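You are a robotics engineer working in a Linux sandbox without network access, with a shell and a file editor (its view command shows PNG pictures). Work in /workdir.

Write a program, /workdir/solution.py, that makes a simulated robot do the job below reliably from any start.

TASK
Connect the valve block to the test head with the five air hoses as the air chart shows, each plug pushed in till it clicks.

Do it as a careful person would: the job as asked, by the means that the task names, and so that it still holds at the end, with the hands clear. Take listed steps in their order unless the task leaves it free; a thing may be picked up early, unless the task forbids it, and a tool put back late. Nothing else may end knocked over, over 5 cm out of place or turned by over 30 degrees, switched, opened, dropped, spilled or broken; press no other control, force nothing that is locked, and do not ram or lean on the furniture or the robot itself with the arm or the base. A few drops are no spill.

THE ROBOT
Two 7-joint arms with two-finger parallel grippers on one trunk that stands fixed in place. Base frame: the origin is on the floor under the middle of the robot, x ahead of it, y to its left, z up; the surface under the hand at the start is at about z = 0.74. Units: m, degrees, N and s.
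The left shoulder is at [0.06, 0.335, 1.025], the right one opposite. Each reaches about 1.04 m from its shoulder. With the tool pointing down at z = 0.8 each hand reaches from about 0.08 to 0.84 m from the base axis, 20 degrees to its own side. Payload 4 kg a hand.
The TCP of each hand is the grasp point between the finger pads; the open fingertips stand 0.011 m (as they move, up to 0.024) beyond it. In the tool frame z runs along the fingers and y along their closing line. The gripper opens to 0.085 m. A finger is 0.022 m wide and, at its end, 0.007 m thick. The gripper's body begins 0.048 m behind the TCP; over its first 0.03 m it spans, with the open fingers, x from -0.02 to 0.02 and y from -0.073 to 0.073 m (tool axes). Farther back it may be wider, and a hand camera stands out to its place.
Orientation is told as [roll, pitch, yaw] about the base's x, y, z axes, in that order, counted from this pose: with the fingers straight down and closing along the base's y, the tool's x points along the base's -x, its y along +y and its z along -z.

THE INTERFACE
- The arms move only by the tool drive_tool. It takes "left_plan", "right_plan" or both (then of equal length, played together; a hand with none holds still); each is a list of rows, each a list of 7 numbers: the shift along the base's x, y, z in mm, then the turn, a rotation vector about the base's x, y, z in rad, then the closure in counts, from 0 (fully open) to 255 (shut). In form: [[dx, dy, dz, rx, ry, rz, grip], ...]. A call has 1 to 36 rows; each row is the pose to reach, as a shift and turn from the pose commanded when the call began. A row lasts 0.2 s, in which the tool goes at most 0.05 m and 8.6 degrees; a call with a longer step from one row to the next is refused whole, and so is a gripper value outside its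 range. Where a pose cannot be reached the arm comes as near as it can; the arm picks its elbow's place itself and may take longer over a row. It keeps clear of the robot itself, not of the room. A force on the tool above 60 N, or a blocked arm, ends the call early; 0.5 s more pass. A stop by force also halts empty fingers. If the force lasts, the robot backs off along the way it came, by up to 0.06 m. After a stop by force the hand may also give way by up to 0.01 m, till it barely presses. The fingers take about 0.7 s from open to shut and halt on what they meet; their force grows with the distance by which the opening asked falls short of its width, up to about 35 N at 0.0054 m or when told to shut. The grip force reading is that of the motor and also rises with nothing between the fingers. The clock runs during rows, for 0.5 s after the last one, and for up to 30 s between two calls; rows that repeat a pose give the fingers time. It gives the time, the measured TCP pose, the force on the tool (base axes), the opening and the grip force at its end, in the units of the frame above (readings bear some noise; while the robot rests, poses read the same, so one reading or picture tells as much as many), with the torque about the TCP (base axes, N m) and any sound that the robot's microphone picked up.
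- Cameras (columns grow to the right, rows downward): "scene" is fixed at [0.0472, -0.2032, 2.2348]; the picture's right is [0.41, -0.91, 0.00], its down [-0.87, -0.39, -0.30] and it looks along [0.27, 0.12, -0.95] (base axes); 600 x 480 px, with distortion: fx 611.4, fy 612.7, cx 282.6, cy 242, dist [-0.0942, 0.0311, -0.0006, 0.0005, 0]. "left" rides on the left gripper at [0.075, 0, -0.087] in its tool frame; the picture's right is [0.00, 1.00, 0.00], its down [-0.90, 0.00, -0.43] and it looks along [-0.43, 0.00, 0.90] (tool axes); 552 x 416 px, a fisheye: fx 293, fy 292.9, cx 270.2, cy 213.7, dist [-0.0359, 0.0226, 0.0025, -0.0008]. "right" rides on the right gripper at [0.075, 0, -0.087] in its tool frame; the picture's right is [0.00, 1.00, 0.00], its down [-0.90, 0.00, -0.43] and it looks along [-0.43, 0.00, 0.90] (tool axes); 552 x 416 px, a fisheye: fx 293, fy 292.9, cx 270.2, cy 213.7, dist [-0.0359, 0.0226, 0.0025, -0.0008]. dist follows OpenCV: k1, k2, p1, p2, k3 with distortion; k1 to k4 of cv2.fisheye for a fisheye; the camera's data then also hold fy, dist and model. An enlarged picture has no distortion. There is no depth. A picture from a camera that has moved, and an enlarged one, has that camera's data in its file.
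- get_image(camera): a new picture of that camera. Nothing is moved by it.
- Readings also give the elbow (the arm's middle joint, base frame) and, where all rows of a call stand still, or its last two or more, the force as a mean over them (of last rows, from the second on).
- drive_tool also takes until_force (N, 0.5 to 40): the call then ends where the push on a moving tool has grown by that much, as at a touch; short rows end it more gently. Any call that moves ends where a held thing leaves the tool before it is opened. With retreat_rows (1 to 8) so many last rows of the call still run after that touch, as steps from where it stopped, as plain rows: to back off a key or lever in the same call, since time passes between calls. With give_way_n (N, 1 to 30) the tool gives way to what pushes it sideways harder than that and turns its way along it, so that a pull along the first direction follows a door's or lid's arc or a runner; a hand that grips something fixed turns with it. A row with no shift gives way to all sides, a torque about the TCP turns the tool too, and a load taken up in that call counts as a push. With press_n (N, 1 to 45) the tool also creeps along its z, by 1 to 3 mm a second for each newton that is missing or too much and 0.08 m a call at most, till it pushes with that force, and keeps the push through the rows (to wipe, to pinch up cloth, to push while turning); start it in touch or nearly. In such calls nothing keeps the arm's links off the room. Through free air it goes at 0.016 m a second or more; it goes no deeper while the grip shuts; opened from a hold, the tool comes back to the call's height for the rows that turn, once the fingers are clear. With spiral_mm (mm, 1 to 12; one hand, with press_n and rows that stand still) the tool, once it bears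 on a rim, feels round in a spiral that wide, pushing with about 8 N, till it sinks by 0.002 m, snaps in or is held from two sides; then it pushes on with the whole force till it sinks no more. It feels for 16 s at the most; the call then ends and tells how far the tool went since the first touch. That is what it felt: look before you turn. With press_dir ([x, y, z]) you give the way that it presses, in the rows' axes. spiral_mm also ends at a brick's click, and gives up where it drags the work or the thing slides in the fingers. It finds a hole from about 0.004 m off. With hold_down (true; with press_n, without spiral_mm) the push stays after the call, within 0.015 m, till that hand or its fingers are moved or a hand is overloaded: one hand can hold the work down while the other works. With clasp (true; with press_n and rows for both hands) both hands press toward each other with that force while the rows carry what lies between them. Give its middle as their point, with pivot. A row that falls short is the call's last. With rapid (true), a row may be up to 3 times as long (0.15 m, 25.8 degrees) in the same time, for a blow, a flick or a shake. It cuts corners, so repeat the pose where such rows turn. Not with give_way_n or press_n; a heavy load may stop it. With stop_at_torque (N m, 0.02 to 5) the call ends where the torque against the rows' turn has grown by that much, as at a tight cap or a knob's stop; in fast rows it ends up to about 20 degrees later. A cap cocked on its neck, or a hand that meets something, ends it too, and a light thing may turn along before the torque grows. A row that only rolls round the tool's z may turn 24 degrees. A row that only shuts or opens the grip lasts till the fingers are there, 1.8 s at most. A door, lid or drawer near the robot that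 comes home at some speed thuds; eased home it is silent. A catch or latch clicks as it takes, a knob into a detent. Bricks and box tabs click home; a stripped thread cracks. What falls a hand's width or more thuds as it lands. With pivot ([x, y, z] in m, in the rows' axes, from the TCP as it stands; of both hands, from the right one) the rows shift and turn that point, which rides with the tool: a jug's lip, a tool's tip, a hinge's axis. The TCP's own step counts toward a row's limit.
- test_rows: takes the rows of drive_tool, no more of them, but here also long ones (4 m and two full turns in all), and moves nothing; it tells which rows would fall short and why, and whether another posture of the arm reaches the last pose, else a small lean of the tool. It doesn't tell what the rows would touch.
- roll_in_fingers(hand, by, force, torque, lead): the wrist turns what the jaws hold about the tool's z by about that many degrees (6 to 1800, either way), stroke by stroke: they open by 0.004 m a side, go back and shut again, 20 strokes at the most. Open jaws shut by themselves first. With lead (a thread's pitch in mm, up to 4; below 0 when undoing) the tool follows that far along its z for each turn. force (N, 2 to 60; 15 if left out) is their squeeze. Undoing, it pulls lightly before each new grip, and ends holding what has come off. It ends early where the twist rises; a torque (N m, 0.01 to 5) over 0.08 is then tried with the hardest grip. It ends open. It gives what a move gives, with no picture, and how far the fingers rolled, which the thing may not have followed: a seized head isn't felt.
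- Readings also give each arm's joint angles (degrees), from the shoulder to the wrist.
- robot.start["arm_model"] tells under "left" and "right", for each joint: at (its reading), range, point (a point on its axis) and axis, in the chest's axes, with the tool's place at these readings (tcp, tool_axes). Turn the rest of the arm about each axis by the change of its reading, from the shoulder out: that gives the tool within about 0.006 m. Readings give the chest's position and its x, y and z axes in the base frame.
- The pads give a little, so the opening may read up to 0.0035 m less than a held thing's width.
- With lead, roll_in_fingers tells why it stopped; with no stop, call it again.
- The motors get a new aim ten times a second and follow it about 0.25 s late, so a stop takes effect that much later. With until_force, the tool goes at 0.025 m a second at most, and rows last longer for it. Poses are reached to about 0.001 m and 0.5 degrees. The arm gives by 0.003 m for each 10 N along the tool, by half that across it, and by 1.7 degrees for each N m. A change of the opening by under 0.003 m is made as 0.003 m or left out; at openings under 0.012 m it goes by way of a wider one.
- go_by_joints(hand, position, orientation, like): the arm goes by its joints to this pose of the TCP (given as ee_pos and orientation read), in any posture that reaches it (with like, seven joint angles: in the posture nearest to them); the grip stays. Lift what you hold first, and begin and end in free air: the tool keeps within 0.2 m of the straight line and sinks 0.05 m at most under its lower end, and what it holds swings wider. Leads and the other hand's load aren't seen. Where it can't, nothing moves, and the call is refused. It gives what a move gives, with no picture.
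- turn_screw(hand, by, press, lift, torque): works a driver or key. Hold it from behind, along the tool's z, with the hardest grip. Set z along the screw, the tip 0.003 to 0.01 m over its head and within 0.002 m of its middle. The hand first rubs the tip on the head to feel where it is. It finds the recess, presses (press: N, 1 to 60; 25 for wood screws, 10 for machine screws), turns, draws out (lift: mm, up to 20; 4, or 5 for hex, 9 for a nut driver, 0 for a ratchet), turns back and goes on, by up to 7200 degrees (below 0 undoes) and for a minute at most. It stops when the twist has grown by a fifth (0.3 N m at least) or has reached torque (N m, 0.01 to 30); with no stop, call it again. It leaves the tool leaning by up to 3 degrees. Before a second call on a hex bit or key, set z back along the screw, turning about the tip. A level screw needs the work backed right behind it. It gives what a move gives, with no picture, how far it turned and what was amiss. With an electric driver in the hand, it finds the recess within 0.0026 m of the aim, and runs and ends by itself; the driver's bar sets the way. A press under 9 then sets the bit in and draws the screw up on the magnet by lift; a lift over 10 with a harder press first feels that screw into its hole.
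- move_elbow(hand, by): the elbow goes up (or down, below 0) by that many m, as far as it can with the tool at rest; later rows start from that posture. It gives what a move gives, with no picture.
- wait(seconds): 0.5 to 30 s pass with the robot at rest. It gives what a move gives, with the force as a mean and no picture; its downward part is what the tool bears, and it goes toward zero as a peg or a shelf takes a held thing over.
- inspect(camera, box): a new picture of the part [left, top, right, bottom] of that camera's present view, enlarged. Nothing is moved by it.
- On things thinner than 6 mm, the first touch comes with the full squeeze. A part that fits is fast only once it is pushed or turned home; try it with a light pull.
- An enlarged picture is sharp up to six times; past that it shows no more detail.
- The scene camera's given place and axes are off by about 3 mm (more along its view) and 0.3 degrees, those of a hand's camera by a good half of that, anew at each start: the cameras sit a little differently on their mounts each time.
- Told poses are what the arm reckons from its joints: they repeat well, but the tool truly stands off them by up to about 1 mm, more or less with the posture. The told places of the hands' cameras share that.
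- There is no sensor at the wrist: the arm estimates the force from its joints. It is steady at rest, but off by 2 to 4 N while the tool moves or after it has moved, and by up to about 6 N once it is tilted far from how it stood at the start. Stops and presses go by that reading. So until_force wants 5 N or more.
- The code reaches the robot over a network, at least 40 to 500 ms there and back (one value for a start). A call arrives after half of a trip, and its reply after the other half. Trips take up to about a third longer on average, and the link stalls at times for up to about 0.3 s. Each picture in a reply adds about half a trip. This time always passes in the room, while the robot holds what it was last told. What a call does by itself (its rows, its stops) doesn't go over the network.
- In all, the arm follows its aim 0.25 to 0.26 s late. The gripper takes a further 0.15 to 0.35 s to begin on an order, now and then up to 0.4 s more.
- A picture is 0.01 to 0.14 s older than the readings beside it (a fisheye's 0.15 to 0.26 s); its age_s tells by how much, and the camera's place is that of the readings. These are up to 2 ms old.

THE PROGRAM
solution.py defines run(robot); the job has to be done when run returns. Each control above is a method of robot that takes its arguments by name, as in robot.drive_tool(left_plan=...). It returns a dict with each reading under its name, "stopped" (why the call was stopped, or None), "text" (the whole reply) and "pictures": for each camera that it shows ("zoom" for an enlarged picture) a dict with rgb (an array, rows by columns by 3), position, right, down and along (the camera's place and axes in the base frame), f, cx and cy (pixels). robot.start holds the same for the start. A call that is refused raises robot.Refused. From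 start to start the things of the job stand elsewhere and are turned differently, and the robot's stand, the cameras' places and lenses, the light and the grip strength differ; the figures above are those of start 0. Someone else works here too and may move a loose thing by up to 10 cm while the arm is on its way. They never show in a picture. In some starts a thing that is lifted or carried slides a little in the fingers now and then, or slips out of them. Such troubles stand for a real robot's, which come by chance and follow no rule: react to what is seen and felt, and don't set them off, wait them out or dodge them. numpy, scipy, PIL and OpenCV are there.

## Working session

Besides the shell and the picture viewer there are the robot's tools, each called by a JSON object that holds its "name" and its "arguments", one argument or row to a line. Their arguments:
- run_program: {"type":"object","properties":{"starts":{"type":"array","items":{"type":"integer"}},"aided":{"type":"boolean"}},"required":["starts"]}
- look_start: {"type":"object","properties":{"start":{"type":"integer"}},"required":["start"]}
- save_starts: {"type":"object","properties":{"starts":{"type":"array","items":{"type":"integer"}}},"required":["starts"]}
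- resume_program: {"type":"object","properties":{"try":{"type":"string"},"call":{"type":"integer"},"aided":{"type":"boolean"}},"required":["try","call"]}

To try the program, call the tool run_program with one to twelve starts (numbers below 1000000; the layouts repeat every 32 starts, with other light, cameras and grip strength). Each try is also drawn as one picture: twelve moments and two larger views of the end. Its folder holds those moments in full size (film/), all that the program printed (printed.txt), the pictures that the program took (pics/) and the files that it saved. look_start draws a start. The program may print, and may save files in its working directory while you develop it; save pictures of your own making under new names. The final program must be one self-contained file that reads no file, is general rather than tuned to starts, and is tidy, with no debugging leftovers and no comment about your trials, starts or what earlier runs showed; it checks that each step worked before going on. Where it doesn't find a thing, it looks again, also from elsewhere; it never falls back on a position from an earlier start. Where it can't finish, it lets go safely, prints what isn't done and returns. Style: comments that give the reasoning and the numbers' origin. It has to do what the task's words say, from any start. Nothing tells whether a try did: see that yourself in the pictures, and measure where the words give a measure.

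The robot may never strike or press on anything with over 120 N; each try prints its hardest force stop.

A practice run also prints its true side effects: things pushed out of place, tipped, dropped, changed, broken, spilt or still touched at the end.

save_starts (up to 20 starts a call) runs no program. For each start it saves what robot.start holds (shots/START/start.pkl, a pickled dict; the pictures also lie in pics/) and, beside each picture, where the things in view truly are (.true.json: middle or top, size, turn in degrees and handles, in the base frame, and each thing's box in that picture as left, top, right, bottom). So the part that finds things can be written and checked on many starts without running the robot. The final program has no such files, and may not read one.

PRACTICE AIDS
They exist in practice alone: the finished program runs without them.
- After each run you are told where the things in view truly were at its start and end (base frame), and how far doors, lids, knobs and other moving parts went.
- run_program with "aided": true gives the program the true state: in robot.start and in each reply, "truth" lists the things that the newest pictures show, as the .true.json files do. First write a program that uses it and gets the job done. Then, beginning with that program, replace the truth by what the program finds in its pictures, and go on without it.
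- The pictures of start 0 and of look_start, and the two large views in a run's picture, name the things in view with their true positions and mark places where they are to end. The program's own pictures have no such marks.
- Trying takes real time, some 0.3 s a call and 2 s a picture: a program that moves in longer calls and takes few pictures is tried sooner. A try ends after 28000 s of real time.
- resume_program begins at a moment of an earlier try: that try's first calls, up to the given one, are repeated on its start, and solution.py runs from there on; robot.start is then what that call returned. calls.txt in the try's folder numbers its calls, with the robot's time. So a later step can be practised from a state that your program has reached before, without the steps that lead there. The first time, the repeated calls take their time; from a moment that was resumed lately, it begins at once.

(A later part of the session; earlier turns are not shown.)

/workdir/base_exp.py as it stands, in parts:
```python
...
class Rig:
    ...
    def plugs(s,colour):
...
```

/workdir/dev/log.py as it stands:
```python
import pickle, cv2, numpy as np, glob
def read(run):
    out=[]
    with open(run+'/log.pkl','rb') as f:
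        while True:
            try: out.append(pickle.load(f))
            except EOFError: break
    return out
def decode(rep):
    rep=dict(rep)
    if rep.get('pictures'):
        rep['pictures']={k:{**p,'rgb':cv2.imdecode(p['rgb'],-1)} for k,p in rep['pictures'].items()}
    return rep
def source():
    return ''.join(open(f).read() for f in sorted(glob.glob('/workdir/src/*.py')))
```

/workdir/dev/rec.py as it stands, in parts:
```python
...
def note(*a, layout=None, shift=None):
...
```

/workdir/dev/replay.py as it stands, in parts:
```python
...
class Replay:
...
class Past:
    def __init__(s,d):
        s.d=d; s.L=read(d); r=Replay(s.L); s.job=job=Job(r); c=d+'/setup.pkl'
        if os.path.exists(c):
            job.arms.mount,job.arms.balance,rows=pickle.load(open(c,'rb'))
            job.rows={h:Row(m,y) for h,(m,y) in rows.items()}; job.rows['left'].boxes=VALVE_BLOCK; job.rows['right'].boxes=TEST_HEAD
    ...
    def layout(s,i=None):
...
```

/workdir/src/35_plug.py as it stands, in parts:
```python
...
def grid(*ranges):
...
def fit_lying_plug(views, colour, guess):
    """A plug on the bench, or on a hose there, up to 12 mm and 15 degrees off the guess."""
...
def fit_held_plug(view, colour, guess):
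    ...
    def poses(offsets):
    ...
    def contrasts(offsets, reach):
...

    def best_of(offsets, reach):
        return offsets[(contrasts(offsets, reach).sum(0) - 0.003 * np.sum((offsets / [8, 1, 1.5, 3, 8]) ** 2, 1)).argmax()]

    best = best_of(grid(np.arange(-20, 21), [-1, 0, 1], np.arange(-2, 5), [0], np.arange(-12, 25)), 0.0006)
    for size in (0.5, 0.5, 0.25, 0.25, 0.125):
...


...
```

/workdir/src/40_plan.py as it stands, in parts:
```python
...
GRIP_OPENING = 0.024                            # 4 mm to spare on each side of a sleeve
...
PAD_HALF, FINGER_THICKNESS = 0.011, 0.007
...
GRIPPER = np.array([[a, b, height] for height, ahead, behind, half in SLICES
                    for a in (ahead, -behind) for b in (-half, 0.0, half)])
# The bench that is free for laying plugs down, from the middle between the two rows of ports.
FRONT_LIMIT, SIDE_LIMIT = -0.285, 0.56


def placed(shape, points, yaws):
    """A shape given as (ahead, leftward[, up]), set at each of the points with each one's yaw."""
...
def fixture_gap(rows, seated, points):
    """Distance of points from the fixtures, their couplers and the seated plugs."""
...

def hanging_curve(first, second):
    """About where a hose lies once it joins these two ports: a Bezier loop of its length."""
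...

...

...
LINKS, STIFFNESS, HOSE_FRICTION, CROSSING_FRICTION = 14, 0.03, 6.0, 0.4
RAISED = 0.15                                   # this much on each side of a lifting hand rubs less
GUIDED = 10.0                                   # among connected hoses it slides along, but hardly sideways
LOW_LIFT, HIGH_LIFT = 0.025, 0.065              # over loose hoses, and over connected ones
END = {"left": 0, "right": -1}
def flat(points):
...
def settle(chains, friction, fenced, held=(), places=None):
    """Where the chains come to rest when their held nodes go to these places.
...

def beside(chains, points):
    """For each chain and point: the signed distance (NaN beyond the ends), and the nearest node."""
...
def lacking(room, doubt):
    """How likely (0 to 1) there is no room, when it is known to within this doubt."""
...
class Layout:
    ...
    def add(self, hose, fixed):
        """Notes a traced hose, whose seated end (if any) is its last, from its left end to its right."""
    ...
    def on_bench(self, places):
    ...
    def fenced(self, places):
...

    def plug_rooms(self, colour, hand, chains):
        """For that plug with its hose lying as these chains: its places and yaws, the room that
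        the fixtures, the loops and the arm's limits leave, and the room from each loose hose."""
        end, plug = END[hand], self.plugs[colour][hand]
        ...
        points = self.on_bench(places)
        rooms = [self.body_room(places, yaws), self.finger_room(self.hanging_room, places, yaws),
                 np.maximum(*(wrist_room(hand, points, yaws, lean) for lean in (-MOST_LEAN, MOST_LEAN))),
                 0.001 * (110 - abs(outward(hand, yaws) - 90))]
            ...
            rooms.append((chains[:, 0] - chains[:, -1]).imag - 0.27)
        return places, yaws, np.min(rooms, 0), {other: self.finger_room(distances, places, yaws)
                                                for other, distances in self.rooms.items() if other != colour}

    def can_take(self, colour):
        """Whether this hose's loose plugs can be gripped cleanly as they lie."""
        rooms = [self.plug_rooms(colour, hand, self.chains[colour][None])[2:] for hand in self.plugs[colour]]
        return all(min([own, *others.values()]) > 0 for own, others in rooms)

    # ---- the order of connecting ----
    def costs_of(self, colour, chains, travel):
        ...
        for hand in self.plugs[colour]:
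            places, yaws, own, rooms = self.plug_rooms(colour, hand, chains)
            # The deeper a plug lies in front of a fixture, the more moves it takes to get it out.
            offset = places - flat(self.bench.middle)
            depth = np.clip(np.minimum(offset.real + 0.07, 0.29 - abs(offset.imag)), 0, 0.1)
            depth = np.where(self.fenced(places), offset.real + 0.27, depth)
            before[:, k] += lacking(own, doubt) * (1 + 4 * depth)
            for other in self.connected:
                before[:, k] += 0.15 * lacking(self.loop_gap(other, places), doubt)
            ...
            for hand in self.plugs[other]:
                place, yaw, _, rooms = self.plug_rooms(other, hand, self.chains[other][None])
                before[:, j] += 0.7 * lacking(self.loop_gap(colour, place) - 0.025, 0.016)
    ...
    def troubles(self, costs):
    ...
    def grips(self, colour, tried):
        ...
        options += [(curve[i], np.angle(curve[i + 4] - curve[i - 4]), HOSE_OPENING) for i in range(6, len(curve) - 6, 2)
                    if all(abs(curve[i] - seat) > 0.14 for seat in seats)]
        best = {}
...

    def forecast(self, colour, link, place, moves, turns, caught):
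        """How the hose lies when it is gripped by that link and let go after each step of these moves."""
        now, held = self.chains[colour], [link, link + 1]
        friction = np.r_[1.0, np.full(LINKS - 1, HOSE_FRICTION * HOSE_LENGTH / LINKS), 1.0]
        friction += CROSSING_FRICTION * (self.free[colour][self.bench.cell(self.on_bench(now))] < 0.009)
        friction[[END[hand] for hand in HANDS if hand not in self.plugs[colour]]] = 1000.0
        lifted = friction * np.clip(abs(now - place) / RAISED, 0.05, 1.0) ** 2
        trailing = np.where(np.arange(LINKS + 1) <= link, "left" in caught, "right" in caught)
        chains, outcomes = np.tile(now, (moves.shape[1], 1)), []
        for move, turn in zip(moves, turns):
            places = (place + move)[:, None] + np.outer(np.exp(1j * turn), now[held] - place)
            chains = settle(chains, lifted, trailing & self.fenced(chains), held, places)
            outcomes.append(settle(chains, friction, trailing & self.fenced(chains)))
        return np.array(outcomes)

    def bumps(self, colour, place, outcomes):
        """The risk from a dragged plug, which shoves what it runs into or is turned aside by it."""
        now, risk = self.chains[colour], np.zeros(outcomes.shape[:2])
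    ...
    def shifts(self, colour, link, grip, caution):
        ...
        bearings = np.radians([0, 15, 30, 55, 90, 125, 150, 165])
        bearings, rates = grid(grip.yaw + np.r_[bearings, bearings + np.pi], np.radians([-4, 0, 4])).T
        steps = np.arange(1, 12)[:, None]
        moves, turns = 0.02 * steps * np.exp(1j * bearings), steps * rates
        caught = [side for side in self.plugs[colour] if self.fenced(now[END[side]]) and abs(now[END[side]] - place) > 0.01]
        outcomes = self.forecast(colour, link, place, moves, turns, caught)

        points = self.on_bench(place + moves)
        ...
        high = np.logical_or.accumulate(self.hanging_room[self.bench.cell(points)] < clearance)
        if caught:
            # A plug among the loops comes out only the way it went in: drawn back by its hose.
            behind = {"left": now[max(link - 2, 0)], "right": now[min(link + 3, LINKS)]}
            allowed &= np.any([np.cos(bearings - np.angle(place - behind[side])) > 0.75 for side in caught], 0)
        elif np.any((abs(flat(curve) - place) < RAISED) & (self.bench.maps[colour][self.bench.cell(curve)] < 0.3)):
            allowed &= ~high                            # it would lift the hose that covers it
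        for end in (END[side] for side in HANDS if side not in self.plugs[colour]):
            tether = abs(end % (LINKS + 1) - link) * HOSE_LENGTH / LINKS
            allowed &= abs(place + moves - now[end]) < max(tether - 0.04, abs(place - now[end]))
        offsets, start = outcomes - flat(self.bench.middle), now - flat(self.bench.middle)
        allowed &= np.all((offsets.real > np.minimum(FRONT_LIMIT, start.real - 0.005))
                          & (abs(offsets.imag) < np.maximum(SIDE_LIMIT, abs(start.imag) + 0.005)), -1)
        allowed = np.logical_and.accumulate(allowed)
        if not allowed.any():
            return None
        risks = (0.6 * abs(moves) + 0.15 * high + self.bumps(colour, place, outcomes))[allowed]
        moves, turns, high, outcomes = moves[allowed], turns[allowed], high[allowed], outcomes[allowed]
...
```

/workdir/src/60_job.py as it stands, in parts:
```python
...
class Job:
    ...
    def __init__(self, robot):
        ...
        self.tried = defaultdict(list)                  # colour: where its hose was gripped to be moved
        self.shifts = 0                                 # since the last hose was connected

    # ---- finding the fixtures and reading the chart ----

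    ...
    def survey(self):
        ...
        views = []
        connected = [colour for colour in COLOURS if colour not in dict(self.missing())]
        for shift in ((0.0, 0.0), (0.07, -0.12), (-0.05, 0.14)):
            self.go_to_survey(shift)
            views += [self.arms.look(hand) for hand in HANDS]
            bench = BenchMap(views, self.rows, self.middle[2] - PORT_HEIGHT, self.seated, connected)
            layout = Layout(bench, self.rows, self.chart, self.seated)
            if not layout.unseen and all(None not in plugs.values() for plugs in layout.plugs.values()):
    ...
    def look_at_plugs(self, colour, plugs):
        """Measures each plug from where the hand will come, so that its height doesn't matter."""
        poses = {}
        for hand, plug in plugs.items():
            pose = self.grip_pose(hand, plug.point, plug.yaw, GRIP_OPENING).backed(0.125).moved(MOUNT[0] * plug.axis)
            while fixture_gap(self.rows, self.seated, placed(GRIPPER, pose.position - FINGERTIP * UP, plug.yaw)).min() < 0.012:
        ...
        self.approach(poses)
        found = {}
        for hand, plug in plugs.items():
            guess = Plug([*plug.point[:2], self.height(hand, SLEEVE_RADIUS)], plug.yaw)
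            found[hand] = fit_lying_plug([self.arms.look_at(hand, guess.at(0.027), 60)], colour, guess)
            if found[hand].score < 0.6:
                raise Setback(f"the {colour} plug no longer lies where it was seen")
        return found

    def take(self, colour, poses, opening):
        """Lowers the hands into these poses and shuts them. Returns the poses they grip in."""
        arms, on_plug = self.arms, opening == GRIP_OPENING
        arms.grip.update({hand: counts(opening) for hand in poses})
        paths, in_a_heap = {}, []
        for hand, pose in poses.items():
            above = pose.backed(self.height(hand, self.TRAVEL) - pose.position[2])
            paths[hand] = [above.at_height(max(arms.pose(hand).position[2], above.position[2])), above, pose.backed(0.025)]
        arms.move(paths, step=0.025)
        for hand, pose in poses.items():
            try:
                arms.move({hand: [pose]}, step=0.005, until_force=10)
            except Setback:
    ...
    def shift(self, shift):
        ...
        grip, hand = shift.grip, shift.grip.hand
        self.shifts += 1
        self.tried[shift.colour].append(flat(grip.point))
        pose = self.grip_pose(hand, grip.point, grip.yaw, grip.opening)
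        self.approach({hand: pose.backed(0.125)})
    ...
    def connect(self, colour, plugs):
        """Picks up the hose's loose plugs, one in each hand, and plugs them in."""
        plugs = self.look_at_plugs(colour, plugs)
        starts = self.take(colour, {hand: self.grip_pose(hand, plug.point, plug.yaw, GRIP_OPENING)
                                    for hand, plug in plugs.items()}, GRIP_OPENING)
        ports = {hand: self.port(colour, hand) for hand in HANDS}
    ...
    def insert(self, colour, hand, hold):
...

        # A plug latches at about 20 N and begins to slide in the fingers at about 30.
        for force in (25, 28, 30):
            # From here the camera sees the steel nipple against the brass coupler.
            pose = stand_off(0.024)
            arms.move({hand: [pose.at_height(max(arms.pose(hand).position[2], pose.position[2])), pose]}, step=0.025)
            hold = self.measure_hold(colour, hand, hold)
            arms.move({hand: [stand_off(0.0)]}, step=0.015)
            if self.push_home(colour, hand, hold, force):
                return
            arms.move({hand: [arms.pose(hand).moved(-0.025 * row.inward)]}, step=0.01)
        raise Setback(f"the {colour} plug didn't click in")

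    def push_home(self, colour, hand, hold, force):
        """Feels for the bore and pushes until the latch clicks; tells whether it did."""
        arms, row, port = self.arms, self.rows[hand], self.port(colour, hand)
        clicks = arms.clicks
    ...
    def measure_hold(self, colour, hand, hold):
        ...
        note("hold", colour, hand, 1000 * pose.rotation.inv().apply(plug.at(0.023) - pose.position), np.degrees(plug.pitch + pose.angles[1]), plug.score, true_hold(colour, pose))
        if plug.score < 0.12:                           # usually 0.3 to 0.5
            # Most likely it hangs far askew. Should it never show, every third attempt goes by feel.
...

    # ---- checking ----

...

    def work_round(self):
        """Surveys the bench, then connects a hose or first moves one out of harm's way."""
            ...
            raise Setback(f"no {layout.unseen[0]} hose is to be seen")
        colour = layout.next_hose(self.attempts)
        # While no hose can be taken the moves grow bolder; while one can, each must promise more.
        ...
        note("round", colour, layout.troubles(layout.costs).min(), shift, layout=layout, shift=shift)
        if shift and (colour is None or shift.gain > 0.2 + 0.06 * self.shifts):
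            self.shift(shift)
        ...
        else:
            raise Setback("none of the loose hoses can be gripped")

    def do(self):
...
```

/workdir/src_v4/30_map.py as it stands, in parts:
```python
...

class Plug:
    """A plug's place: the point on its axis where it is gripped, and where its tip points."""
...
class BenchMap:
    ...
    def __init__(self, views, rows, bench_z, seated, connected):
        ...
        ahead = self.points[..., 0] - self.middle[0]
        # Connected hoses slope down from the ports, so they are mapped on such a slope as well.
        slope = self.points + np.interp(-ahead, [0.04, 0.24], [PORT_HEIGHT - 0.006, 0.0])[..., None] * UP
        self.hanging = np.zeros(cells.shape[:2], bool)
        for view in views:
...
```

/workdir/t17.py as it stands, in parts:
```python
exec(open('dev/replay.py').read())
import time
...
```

View /workdir/view/a.png

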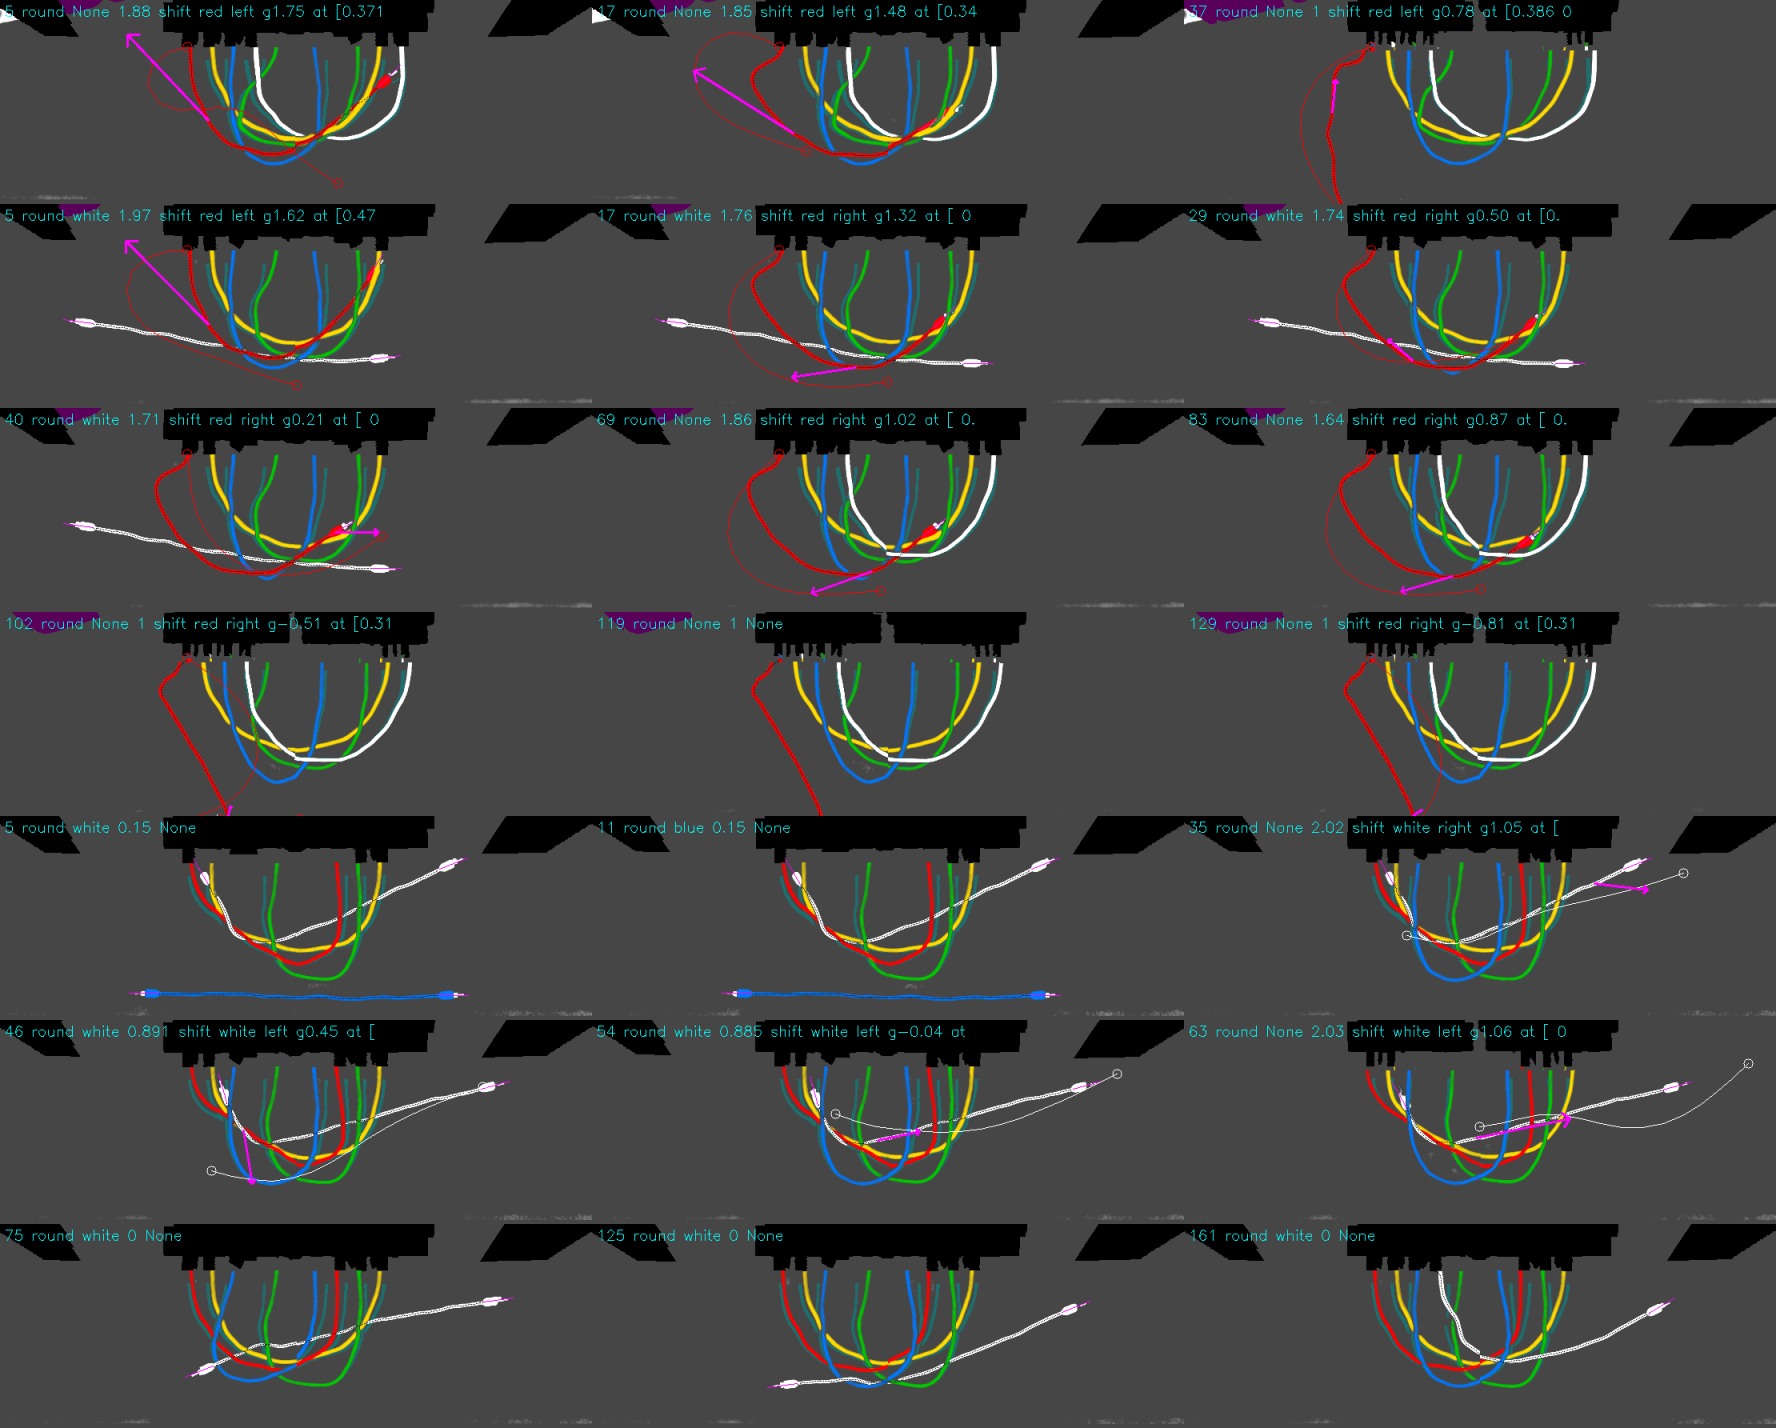

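```bash
cd /workdir; cat t13.py t19.py; python t13.py 024_start34 7 56 85 97
```

```text
import sys; sys.path.insert(0,'dev')
from log import *
import cv2, numpy as np
L=read(sys.argv[1]); ims=[]
for i in map(int,sys.argv[2:]):
    n,kw,r,_=L[i]; r=decode(r)
    p=list(r['pictures'].values())[0]; im=cv2.resize(p['rgb'],(420,420),interpolation=cv2.INTER_AREA)[...,::-1].copy()
    cv2.putText(im,str(i),(5,20),0,0.7,(0,255,255),2); ims.append(im)
while len(ims)%4: ims.append(ims[0]*0)
cv2.imwrite('view/m.png',np.vstack([np.hstack(ims[k:k+4]) for k in range(0,len(ims),4)]))
import sys,time; sys.path.insert(0,'dev')
from holds import *
S=samples(sorted(glob.glob('runs/018*')+glob.glob('runs/019*')))
E=[]
for s in S:
    v=view_of(s); pose=Pose(s['pos'],*s['ang']); hold=Plug([0,0,-0.0178],0)
    guess=Plug(pose.position + pose.rotation.apply(hold.point), pose.angles[0], hold.pitch - pose.angles[1])
    t=time.time(); f=fit_held_plug(v,s['colour'],guess); t=time.time()-t
    pt=pose.rotation.inv().apply(f.point-pose.position); pitch=f.pitch+pose.angles[1]
    tip=pt+GRIP_AT*heading(0,pitch)-(s['point']+GRIP_AT*heading(0,s['pitch']))
    e=np.r_[1000*(pt-s['point']),np.degrees(pitch-s['pitch']),1000*tip[2],f.score]; E.append(e)
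    if abs(e[3])>2 or f.score<0.25: print(s['d'][5:],s['i'],s['colour'],s['hand'],'true',(1000*s['point']).round(1),'%.0f'%np.degrees(s['pitch']),'err',e.round(2),'%.2f'%t)
E=np.array(E); print('mean',E.mean(0),'sd',E.std(0),'max',abs(E).max(0),t)
for c in COLOURS: k=[s['colour']==c for s in S]; print(c,E[k].mean(0).round(1),E[k].std(0).round(1))Traceback (most recent call last):
  File "/workdir/t13.py", line 4, in <module>
    L=read(sys.argv[1]); ims=[]
  File "/workdir/dev/log.py", line 4, in read
    with open(run+'/log.pkl','rb') as f:
         ~~~~^^^^^^^^^^^^^^^^^^^^^
FileNotFoundError: [Errno 2] No such file or directory: '024_start34/log.pkl'
```

View /workdir/view/m.png

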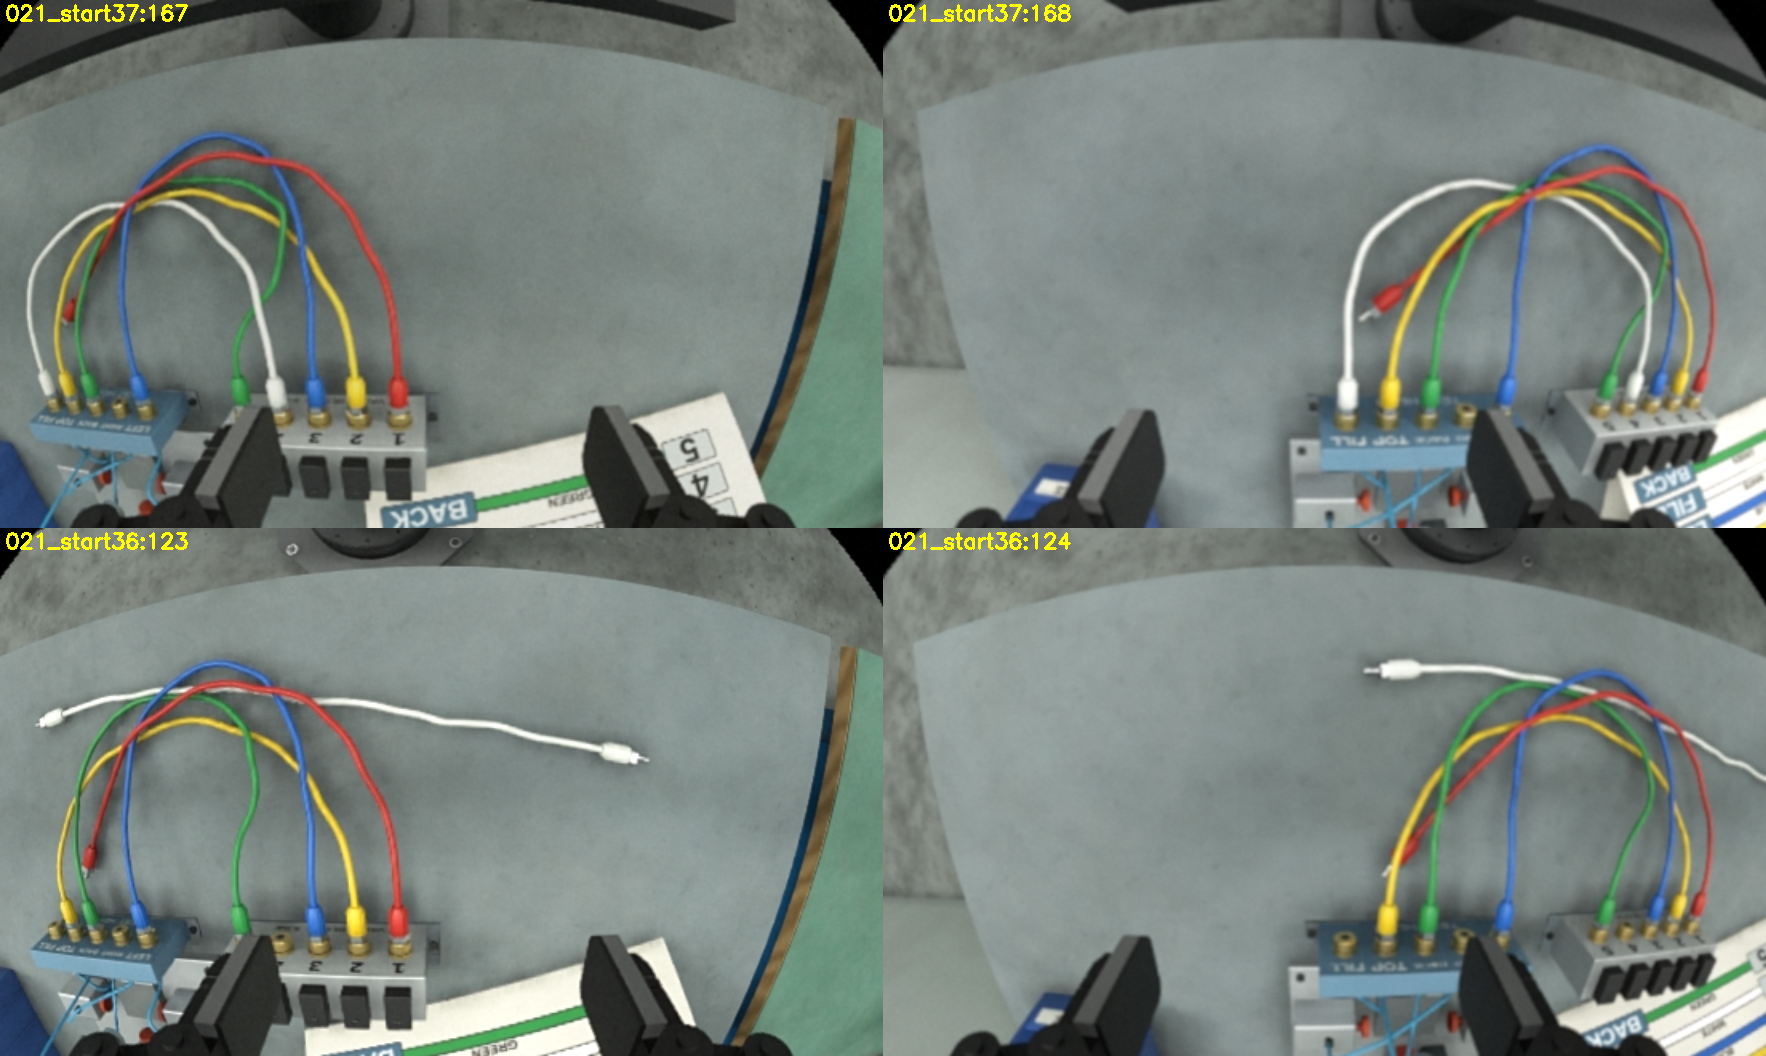

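```bash
cd /workdir; python t13.py runs/024_start34 7 56 85 97 && echo ok; python dev/show.py runs/024_start34 6 7 | cut -c1-200
```

```text
ok
6 drive_tool {'left_plan': 13, 'right_plan': 13}  394.2     {"left joints allow a turn about the tool's z of": [70.0, -320.0], "right joints allow a turn about the tool's z of": [330.0, -80.0]}
      l [0.6425, 0.1069, 0.8898] [0.1, 0.0, 30.1] F [1.0, -0.6, 0.4] w 0.0851 
      r [0.6296, -0.451, 0.8892] [-0.6, -0.2, -67.6] F [-0.8, -0.4, 0.1] w 0.0851 
```

View /workdir/view/m.png

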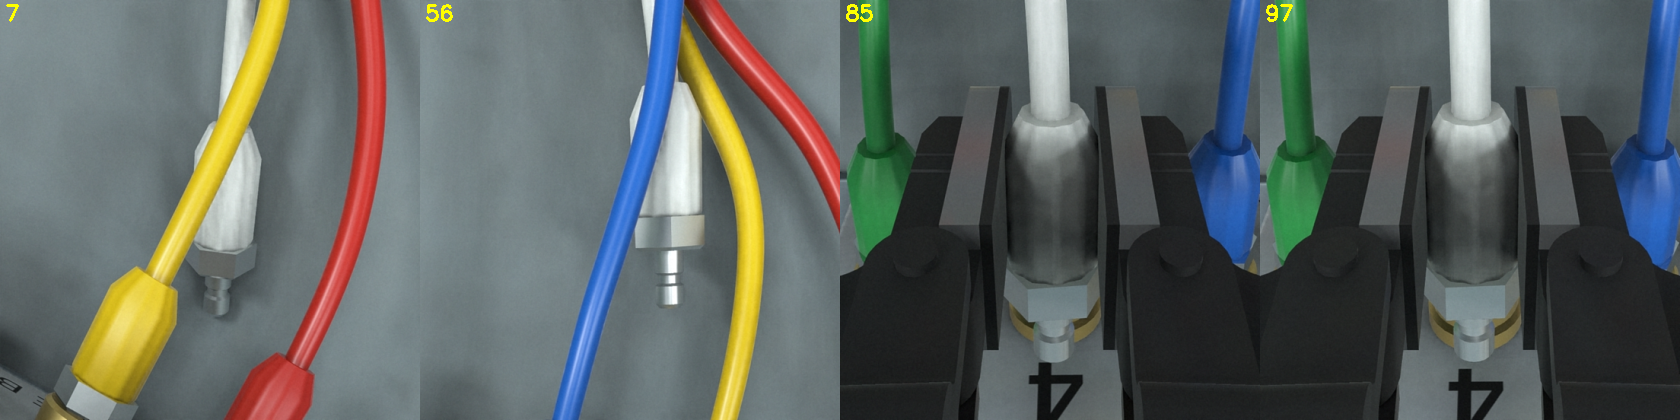

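```bash
cd /workdir; python - <<'E'
p='src/40_plan.py'; s=open(p).read()
s=s.replace('''FRONT_LIMIT, SIDE_LIMIT = -0.285, 0.56
''','''FRONT_EDGE, FRONT_LIMIT, SIDE_LIMIT = -0.31, -0.285, 0.56
''')
s=s.replace('''def hanging_curve(first, second):''','''def way_in(view, plug, colours, rows, seated):
    """How the fingers get to a plug that is seen from straight above, among hoses of these colours.

    None if they can come down open; else the nearest offset at which they pass when shut.
    """
    rgb = cv2.GaussianBlur(view.rgb, (0, 0), 1.5) / view.balance
    maps = colour_maps(rgb, np.median(rgb, (0, 1)))
    hoses = sum((maps[colour] for colour in colours), np.zeros(rgb.shape[:2], np.float32))

    def blocked(offsets, half_width):
        shape = grid(np.linspace(-PAD_HALF - 0.002, PAD_HALF + 0.002, 9), np.linspace(-half_width, half_width, 13))
        points = placed(shape, plug.point + offsets, np.full(len(offsets), plug.yaw))
        ahead = points[..., :1] - rows["left"].middle[0]
        return (view.sample(points + hanging_height(ahead) * UP, hoses) > 0.5).mean(-1)

    if blocked(np.zeros((1, 3)), GRIP_OPENING / 2 + FINGER_THICKNESS)[0] < 0.02:
        return None
    offsets = grid(*[np.arange(-0.033, 0.034, 0.003)] * 2, [0.0])
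    gaps = fixture_gap(rows, seated, placed(GRIPPER, plug.point + offsets + 0.01 * UP, np.full(len(offsets), plug.yaw)))
    costs = np.linalg.norm(offsets, axis=-1) + blocked(offsets, FINGER_THICKNESS + 0.003) + (gaps.min(-1) < 0.003)
    return offsets[costs.argmin()]


def hanging_curve(first, second):''')
s=s.replace('''    def plug_rooms(self, colour, hand, chains):
        """For that plug with its hose lying as these chains: its places and yaws, the room that
        the fixtures, the loops and the arm's limits leave, and the room from each loose hose."""''','''    def plug_rooms(self, colour, hand, chains):
        """For that plug with its hose lying as these chains: its places and yaws, the room that the
        fixtures and the arm's limits leave, that from the loops, and that from each loose hose."""''')
s=s.replace('''        rooms = [self.body_room(places, yaws), self.finger_room(self.hanging_room, places, yaws),
''','''        rooms = [self.body_room(places, yaws), places.real - self.bench.middle[0] - FRONT_EDGE,
''')
s=s.replace('''        return places, yaws, np.min(rooms, 0), {other: self.finger_room(distances, places, yaws)
                                                for other, distances in self.rooms.items() if other != colour}

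    def can_take(self, colour):
        """Whether this hose's loose plugs can be gripped cleanly as they lie."""
        rooms = [self.plug_rooms(colour, hand, self.chains[colour][None])[2:] for hand in self.plugs[colour]]
        return all(min([own, *others.values()]) > 0 for own, others in rooms)
''','''        others = {other: self.finger_room(distances, places, yaws) for other, distances in self.rooms.items() if other != colour}
        return places, yaws, np.min(rooms, 0), self.finger_room(self.hanging_room, places, yaws), others

    def can_take(self, colour, among_loops=False):
        """Whether this hose's loose plugs can be gripped as they lie: cleanly, or by parting the loops."""
        rooms = [self.plug_rooms(colour, hand, self.chains[colour][None])[2:] for hand in self.plugs[colour]]
        return all(min([own, *others.values()]) > 0 and (among_loops or loops > 0) for own, loops, others in rooms)
''')
s=s.replace('''            places, yaws, own, rooms = self.plug_rooms(colour, hand, chains)
            # The deeper a plug lies in front of a fixture, the more moves it takes to get it out.
            offset = places - flat(self.bench.middle)
            depth = np.clip(np.minimum(offset.real + 0.07, 0.29 - abs(offset.imag)), 0, 0.1)
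            depth = np.where(self.fenced(places), offset.real + 0.27, depth)
            before[:, k] += lacking(own, doubt) * (1 + 4 * depth)
''','''            places, yaws, own, loops, rooms = self.plug_rooms(colour, hand, chains)
            # The further a plug lies toward a fixture, inside the loops or over the bench's edge,
            # the more moves it takes to get it out.
            offset = places - flat(self.bench.middle)
            depth = np.max([np.clip(np.minimum(offset.real + 0.07, 0.29 - abs(offset.imag)), 0, 0.1),
                            self.fenced(places) * (offset.real - FRONT_LIMIT), FRONT_EDGE - offset.real], 0)
            before[:, k] += lacking(np.minimum(own, loops), doubt) * (1 + 4 * depth)
''')
s=s.replace("place, yaw, _, rooms = self.plug_rooms(other,","place, yaw, _, _, rooms = self.plug_rooms(other,")
s=s.replace('''                    if all(abs(curve[i] - seat) > 0.14 for seat in seats)]''','''                    if all(abs(curve[i] - seat) > 0.14 for seat in seats) and curve[i].real > self.bench.middle[0] + FRONT_EDGE]''')
a=s.index('    def forecast('); b=s.index('    def bumps(')
s=s[:a]+'''    def forecast(self, colour, link, place, moves, turns, caught):
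        """How the hose lies when it is held by that link at each step of these moves, and once let go there."""
        now, held = self.chains[colour], [link, link + 1]
        friction = np.r_[1.0, np.full(LINKS - 1, HOSE_FRICTION * HOSE_LENGTH / LINKS), 1.0]
        friction += CROSSING_FRICTION * (self.free[colour][self.bench.cell(self.on_bench(now))] < 0.009)
        for hand in set(HANDS) - set(self.plugs[colour]):
            friction[[END[hand], END[hand] + int(SIDE[hand])]] = 1000.0
        lifted = friction * np.clip(abs(now - place) / RAISED, 0.05, 1.0) ** 2
        trailing = np.where(np.arange(LINKS + 1) <= link, "left" in caught, "right" in caught)
        chains, outcomes = [np.tile(now, (moves.shape[1], 1))], []
        for move, turn in zip(moves, turns):
            places = (place + move)[:, None] + np.outer(np.exp(1j * turn), now[held] - place)
            chains.append(settle(chains[-1], lifted, trailing & self.fenced(chains[-1]), held, places))
            outcomes.append(settle(chains[-1], friction, trailing & self.fenced(chains[-1])))
        return np.array(chains[1:]), np.array(outcomes)

'''+s[b:]
s=s.replace('''        bearings, rates = grid(grip.yaw + np.r_[bearings, bearings + np.pi], np.radians([-4, 0, 4])).T
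''','''        # A plug that hangs over the edge has to be swung right round in one go, or it slides back.
        overboard = now.real.min() < self.bench.middle[0] + FRONT_EDGE
        rates = np.radians([-12, -8, 8, 12] if overboard else [-4, 0, 4])
        bearings, rates = grid(grip.yaw + np.r_[bearings, bearings + np.pi], rates).T
''')
s=s.replace('''        outcomes = self.forecast(colour, link, place, moves, turns, caught)
''','''        held, outcomes = self.forecast(colour, link, place, moves, turns, caught)
''')
a=s.index('        if caught:\n'); b=s.index('        offsets, start = outcomes')
s=s[:a]+'''        if caught:
            # A plug among the loops comes out only the way it went in: drawn back by its hose.
            behind = {"left": now[max(link - 2, 0)], "right": now[min(link + 3, LINKS)]}
            allowed &= np.any([np.cos(bearings - np.angle(place - behind[side])) > 0.75 for side in caught], 0)
        elif np.any((abs(flat(curve) - place) < RAISED) & (self.bench.maps[colour][self.bench.cell(curve)] < 0.3)):
            allowed &= ~high                            # it would lift the hose that covers it
        for side in HANDS:
            end, links = END[side], link if side == "left" else link - LINKS
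            if side in caught:
                # Once it comes free it springs straight, which must not fling it over the edge.
                sprung = held[..., link] - links * (held[..., link + 1] - held[..., link]) - flat(self.bench.middle)
                allowed &= (sprung.real > FRONT_LIMIT) | (outcomes[..., end].real - self.bench.middle[0] > -0.16)
            elif side not in self.plugs[colour]:
                allowed &= abs(place + moves - now[end]) < max(abs(links) * HOSE_LENGTH / LINKS - 0.04, abs(place - now[end]))
        allowed &= sharpest(held) < max(MOST_BEND, sharpest(now) + 0.1)
'''+s[b:]
s=s.replace('''def beside(chains, points):''','''def sharpest(chains):
    return abs(np.diff(np.unwrap(np.angle(np.diff(chains))))).max(-1)


def beside(chains, points):''')
s=s.replace('''LOW_LIFT, HIGH_LIFT =''','''MOST_BEND = np.radians(40)                      # from link to link; a much sharper bend leaves a kink
LOW_LIFT, HIGH_LIFT =''')
open(p,'w').write(s)

p='src/30_map.py'; s=open(p).read()
s=s.replace('''        slope = self.points + np.interp(-ahead, [0.04, 0.24], [PORT_HEIGHT - 0.006, 0.0])[..., None] * UP
''','''        slope = self.points + hanging_height(ahead)[..., None] * UP
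''')
s=s.replace('''class Plug:''','''def hanging_height(ahead):
    """How much higher than a lying hose a connected one is, this far ahead of the ports (below 0)."""
    return np.interp(-ahead, [0.04, 0.24], [PORT_HEIGHT - 0.006, 0.0])


class Plug:''')
s=s.replace('''        # Connected hoses slope down from the ports, so they are mapped on such a slope as well.''','''        # Connected hoses slope down from the ports, so they are mapped on such a slope as well.''')
open(p,'w').write(s)

p='src/35_plug.py'; s=open(p).read()
s=s.replace("np.sum((offsets / [8, 1, 1.5, 3, 8]) ** 2, 1)","np.sum((offsets / [8, 1, 2, 3, 8]) ** 2, 1)")
s=s.replace("[-1, 0, 1], np.arange(-2, 5), [0]","[-1, 0, 1], np.arange(-6, 5), [0]")
open(p,'w').write(s)

p='src/60_job.py'; s=open(p).read()
s=s.replace('''        self.shifts = 0                                 # since the last hose was connected
''','''        self.shifts = 0                                 # since the last hose was connected
        self.reached_for = set()                        # hoses that were tried in vain as they lie among loops
''')
s=s.replace('''        connected = [colour for colour in COLOURS if colour not in dict(self.missing())]
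        for shift in''','''        for shift in''').replace("self.seated, connected)\n            layout","self.seated, self.connected())\n            layout")
s=s.replace('''    def work_round(self):''','''    def connected(self):
        return [colour for colour in COLOURS if colour not in dict(self.missing())]

    def work_round(self):''')
s=s.replace('''        """Measures each plug from where the hand will come, so that its height doesn't matter."""''','''        """Measures each plug from where the hand will come, so that its height doesn't matter.

        Returns the plugs, and the ways in for those that have connected hoses above them.
        """''')
s=s.replace('''        found = {}
        for hand, plug in plugs.items():
            guess = Plug([*plug.point[:2], self.height(hand, SLEEVE_RADIUS)], plug.yaw)
            found[hand] = fit_lying_plug([self.arms.look_at(hand, guess.at(0.027), 60)], colour, guess)
            if found[hand].score < 0.6:
                raise Setback(f"the {colour} plug no longer lies where it was seen")
        return found
''','''        found, ways = {}, {}
        for hand, plug in plugs.items():
            guess = Plug([*plug.point[:2], self.height(hand, SLEEVE_RADIUS)], plug.yaw)
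            view = self.arms.look_at(hand, guess.at(0.027), 60)
            found[hand] = fit_lying_plug([view], colour, guess)
            way = way_in(view, found[hand], self.connected(), self.rows, self.seated)
            note("lying", colour, hand, 1000 * (found[hand].point - guess.point), found[hand].score, None if way is None else 1000 * way)
            if way is not None:
                ways[hand] = way
            if found[hand].score < (0.3 if hand in ways else 0.6):
                raise Setback(f"the {colour} plug no longer lies where it was seen")
        return found, ways
''')
s=s.replace('''    def take(self, colour, poses, opening):
        """Lowers the hands into these poses and shuts them. Returns the poses they grip in."""
        arms, on_plug = self.arms, opening == GRIP_OPENING
        arms.grip.update({hand: counts(opening) for hand in poses})
        paths, in_a_heap = {}, []
        for hand, pose in poses.items():
            above = pose.backed(self.height(hand, self.TRAVEL) - pose.position[2])
            paths[hand] = [above.at_height(max(arms.pose(hand).position[2], above.position[2])), above, pose.backed(0.025)]
        arms.move(paths, step=0.025)
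        for hand, pose in poses.items():
            try:
''','''    def take(self, colour, poses, opening, ways=None):
        """Lowers the hands into these poses and shuts them. Returns the poses they grip in."""
        arms, on_plug, ways = self.arms, opening == GRIP_OPENING, ways or {}
        arms.grip.update({hand: SHUT if hand in ways else counts(opening) for hand in poses})
        paths, in_a_heap = {}, []
        for hand, pose in poses.items():
            entry = pose.moved(ways.get(hand, 0.0))
            above = entry.backed(self.height(hand, self.TRAVEL) - pose.position[2])
            paths[hand] = [above.at_height(max(arms.pose(hand).position[2], above.position[2])), above,
                           entry.backed(0.06 if hand in ways else 0.025)]
        arms.move(paths, step=0.025)
        for hand, pose in poses.items():
            if hand in ways:
                # Just above the plug the fingers are below the hanging hoses, and push those aside.
                arms.move({hand: [pose.moved(ways[hand]).backed(0.017), pose.backed(0.017)]}, step=0.005, until_force=10)
                arms.set_grip({hand: counts(opening)})
            try:
''')
s=s.replace('''        plugs = self.look_at_plugs(colour, plugs)
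        starts = self.take(colour, {hand: self.grip_pose(hand, plug.point, plug.yaw, GRIP_OPENING)
                                    for hand, plug in plugs.items()}, GRIP_OPENING)''','''        plugs, ways = self.look_at_plugs(colour, plugs)
        starts = self.take(colour, {hand: self.grip_pose(hand, plug.point, plug.yaw, GRIP_OPENING)
                                    for hand, plug in plugs.items()}, GRIP_OPENING, ways)
        self.reached_for.discard(colour)''')
s=s.replace('''        self.shifts += 1
''','''        self.shifts += 1
        self.reached_for.discard(shift.colour)
''')
a=s.index('        colour = layout.next_hose(self.attempts)'); b=s.index('        if shift and (colour is None')
s=s[:a]+'''        # A plug that has got among the loops goes first, before more of them are laid over it.
        caught = [colour for colour in layout.loose if colour not in self.reached_for
                  and layout.can_take(colour, among_loops=True) and not layout.can_take(colour)]
        if caught:
            colour, shift = caught[0], None
            self.reached_for.add(colour)
        else:
            colour = layout.next_hose(self.attempts)
            # While no hose can be taken the moves grow bolder; while one can, each must promise more.
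            shift = layout.best_shift(self.tried, 1.0 if colour else 0.8 ** self.shifts)
        note("round", colour, caught, layout.troubles(layout.costs).min(), shift, layout=layout, shift=shift)
'''+s[b:]
s=s.replace('''        else:
            raise Setback("none of the loose hoses can be gripped")''','''        else:
            self.reached_for.clear()
            raise Setback("none of the loose hoses can be gripped")''')
a=s.index('        # A plug latches at about 20 N'); b=s.index('            arms.move({hand: [stand_off(0.0)]}')
s=s[:a]+'''        # A plug latches at about 20 N and begins to slide in the fingers at about 30.
        for force in (25, 28, 30):
            for _ in range(2):
                # From here the camera sees the steel nipple against the brass coupler.
                pose = stand_off(0.024)
                arms.move({hand: [pose.at_height(max(arms.pose(hand).position[2], pose.position[2])), pose]}, step=0.025)
                hold = self.measure_hold(colour, hand, hold)
                if hold.score > 0.15:                   # usually 0.3 to 0.5
                    break
            # Rocking makes up for 8 degrees; 9 mm further back the fingers would meet the coupler first.
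            askew = hold.pitch > self.MOST_PITCH + np.radians(8) or hold.point[0] < -0.008
            # A plug that doesn't show clearly most likely hangs far askew; every third attempt goes by feel.
            if askew or (hold.score <= 0.15 and self.attempts[colour] % 3):
                raise Setback(f"the {colour} plug has shifted too far in the {hand} hand")
'''+s[b:]
a=s.index('        if plug.score < 0.12:'); b=s.index('    # ---- checking ----')
s=s[:a]+'''        # The pads keep it centred and straight from side to side. Its tilt counts only if the tip was seen.
        return Plug(pose.rotation.inv().apply(plug.point - pose.position) * [1, 0, 1], 0.0,
                    plug.pitch + pose.angles[1] if plug.score > 0.15 else hold.pitch, plug.score)

'''+s[b:]
open(p,'w').write(s)
E
python t19.py 2>&1 | tail -14 | cut -c1-170; python t17.py 021_start37:168 021_start36:124 021_start36:188 021_start34:116 021_start34:199 021_start34:216 022_start37:37 023_start36:102 023_start36:69
```

```text
Traceback (most recent call last):
  File "/workdir/t19.py", line 8, in <module>
    t=time.time(); f=fit_held_plug(v,s['colour'],guess); t=time.time()-t
                     ~~~~~~~~~~~~~^^^^^^^^^^^^^^^^^^^^^
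  File "<string>", line 702, in fit_held_plug
  File "<string>", line 700, in best_of
  File "<string>", line 695, in contrasts
  File "<string>", line 112, in sample
cv2.error: OpenCV(4.12.0) /io/opencv/modules/imgproc/src/imgwarp.cpp:1713: error: (-215:Assertion failed) dst.cols < SHRT_MAX && dst.rows < SHRT_MAX && src.cols < SHRT_MA

0.7s 0.8s 0.7s 1.1s 1.1s 0.6s Traceback (most recent call last):
  File "/workdir/t17.py", line 6, in <module>
    P=Past(d); Y=P.layout(i); im=render(Y); t=time.time()
  File "<string>", line 18, in __init__
  File "<string>", line 1351, in __init__
  File "<string>", line 1228, in __init__
KeyError: 'left'
```

```bash
cd /workdir; python - <<'E'
p='src/35_plug.py'; s=open(p).read()
s=s.replace('''        return offsets[(contrasts(offsets, reach).sum(0) - 0.003 * np.sum((offsets / [8, 1, 2, 3, 8]) ** 2, 1)).argmax()]
''','''        fits = np.concatenate([contrasts(part, reach).sum(0) for part in np.array_split(offsets, 8)])
        return offsets[(fits - 0.003 * np.sum((offsets / [8, 1, 2, 3, 8]) ** 2, 1)).argmax()]
''')
open(p,'w').write(s)
p='dev/replay.py'; s=open(p).read()
s=s.replace("r=Replay(s.L); s.job=","r=Replay(s.L)\n        if 'left' not in r.start['pictures'] or 'right' not in r.start['pictures']: r.start['pictures']={h:decode(s.L[k+1][2])['pictures'][h] for k,h in enumerate(HANDS)}\n        s.job=")
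open(p,'w').write(s)
E
python t19.py 2>&1 | tail -14 | cut -c1-170; python t17.py 021_start37:168 021_start36:124 021_start36:188 021_start34:116 021_start34:199 021_start34:216 022_start37:37 023_start36:102 023_start36:69
```

```text
019_start15 166 white right true [  2.3   0.3 -16.7] -1 err [ 0.92 -0.13 -0.29 -0.52 -0.6   0.25] 0.54
019_start17 77 red right true [ -2.4  -0.1 -18.9] 0 err [ 0.    0.26  0.68 -2.09 -0.54  0.54] 0.52
019_start17 135 yellow left true [  1.6  -0.3 -21.2] 11 err [-1.07  0.5   0.99 -2.2  -0.28  0.38] 0.47
019_start17 159 green left true [  3.6  -0.3 -19.5] 11 err [ 0.01  0.24  0.68 -2.3  -0.65  0.35] 0.49
019_start18 184 white right true [ -0.4  -0.1 -22.5] 21 err [ 0.49  0.16  1.08 -0.86  0.6   0.24] 0.49
mean [ 0.572  0.118 -0.398 -0.308 -0.576  0.407] sd [0.759 0.445 1.016 0.873 0.701 0.056] max [2.484 1.036 3.107 2.3   2.201 0.554] 0.5007522106170654
red [ 0.6  0.1 -0.5 -0.3 -0.7  0.4] [0.8 0.4 0.9 1.  0.6 0. ]
yellow [ 0.5  0.2 -0.4 -0.2 -0.5  0.4] [0.8 0.5 0.9 0.8 0.6 0. ]
green [ 0.8  0.2 -0.3 -0.3 -0.5  0.4] [0.6 0.5 0.8 0.7 0.6 0.1]
blue [ 0.4  0.1 -0.3 -0.5 -0.6  0.4] [0.7 0.5 1.1 0.8 0.8 0. ]
white [ 0.5 -0.  -0.4 -0.2 -0.5  0.4] [0.8 0.4 1.3 1.  0.8 0.1]
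0.9s 0.8s 0.8s 1.2s 1.1s 0.6s 0.3s 0.5s 0.7s 
```

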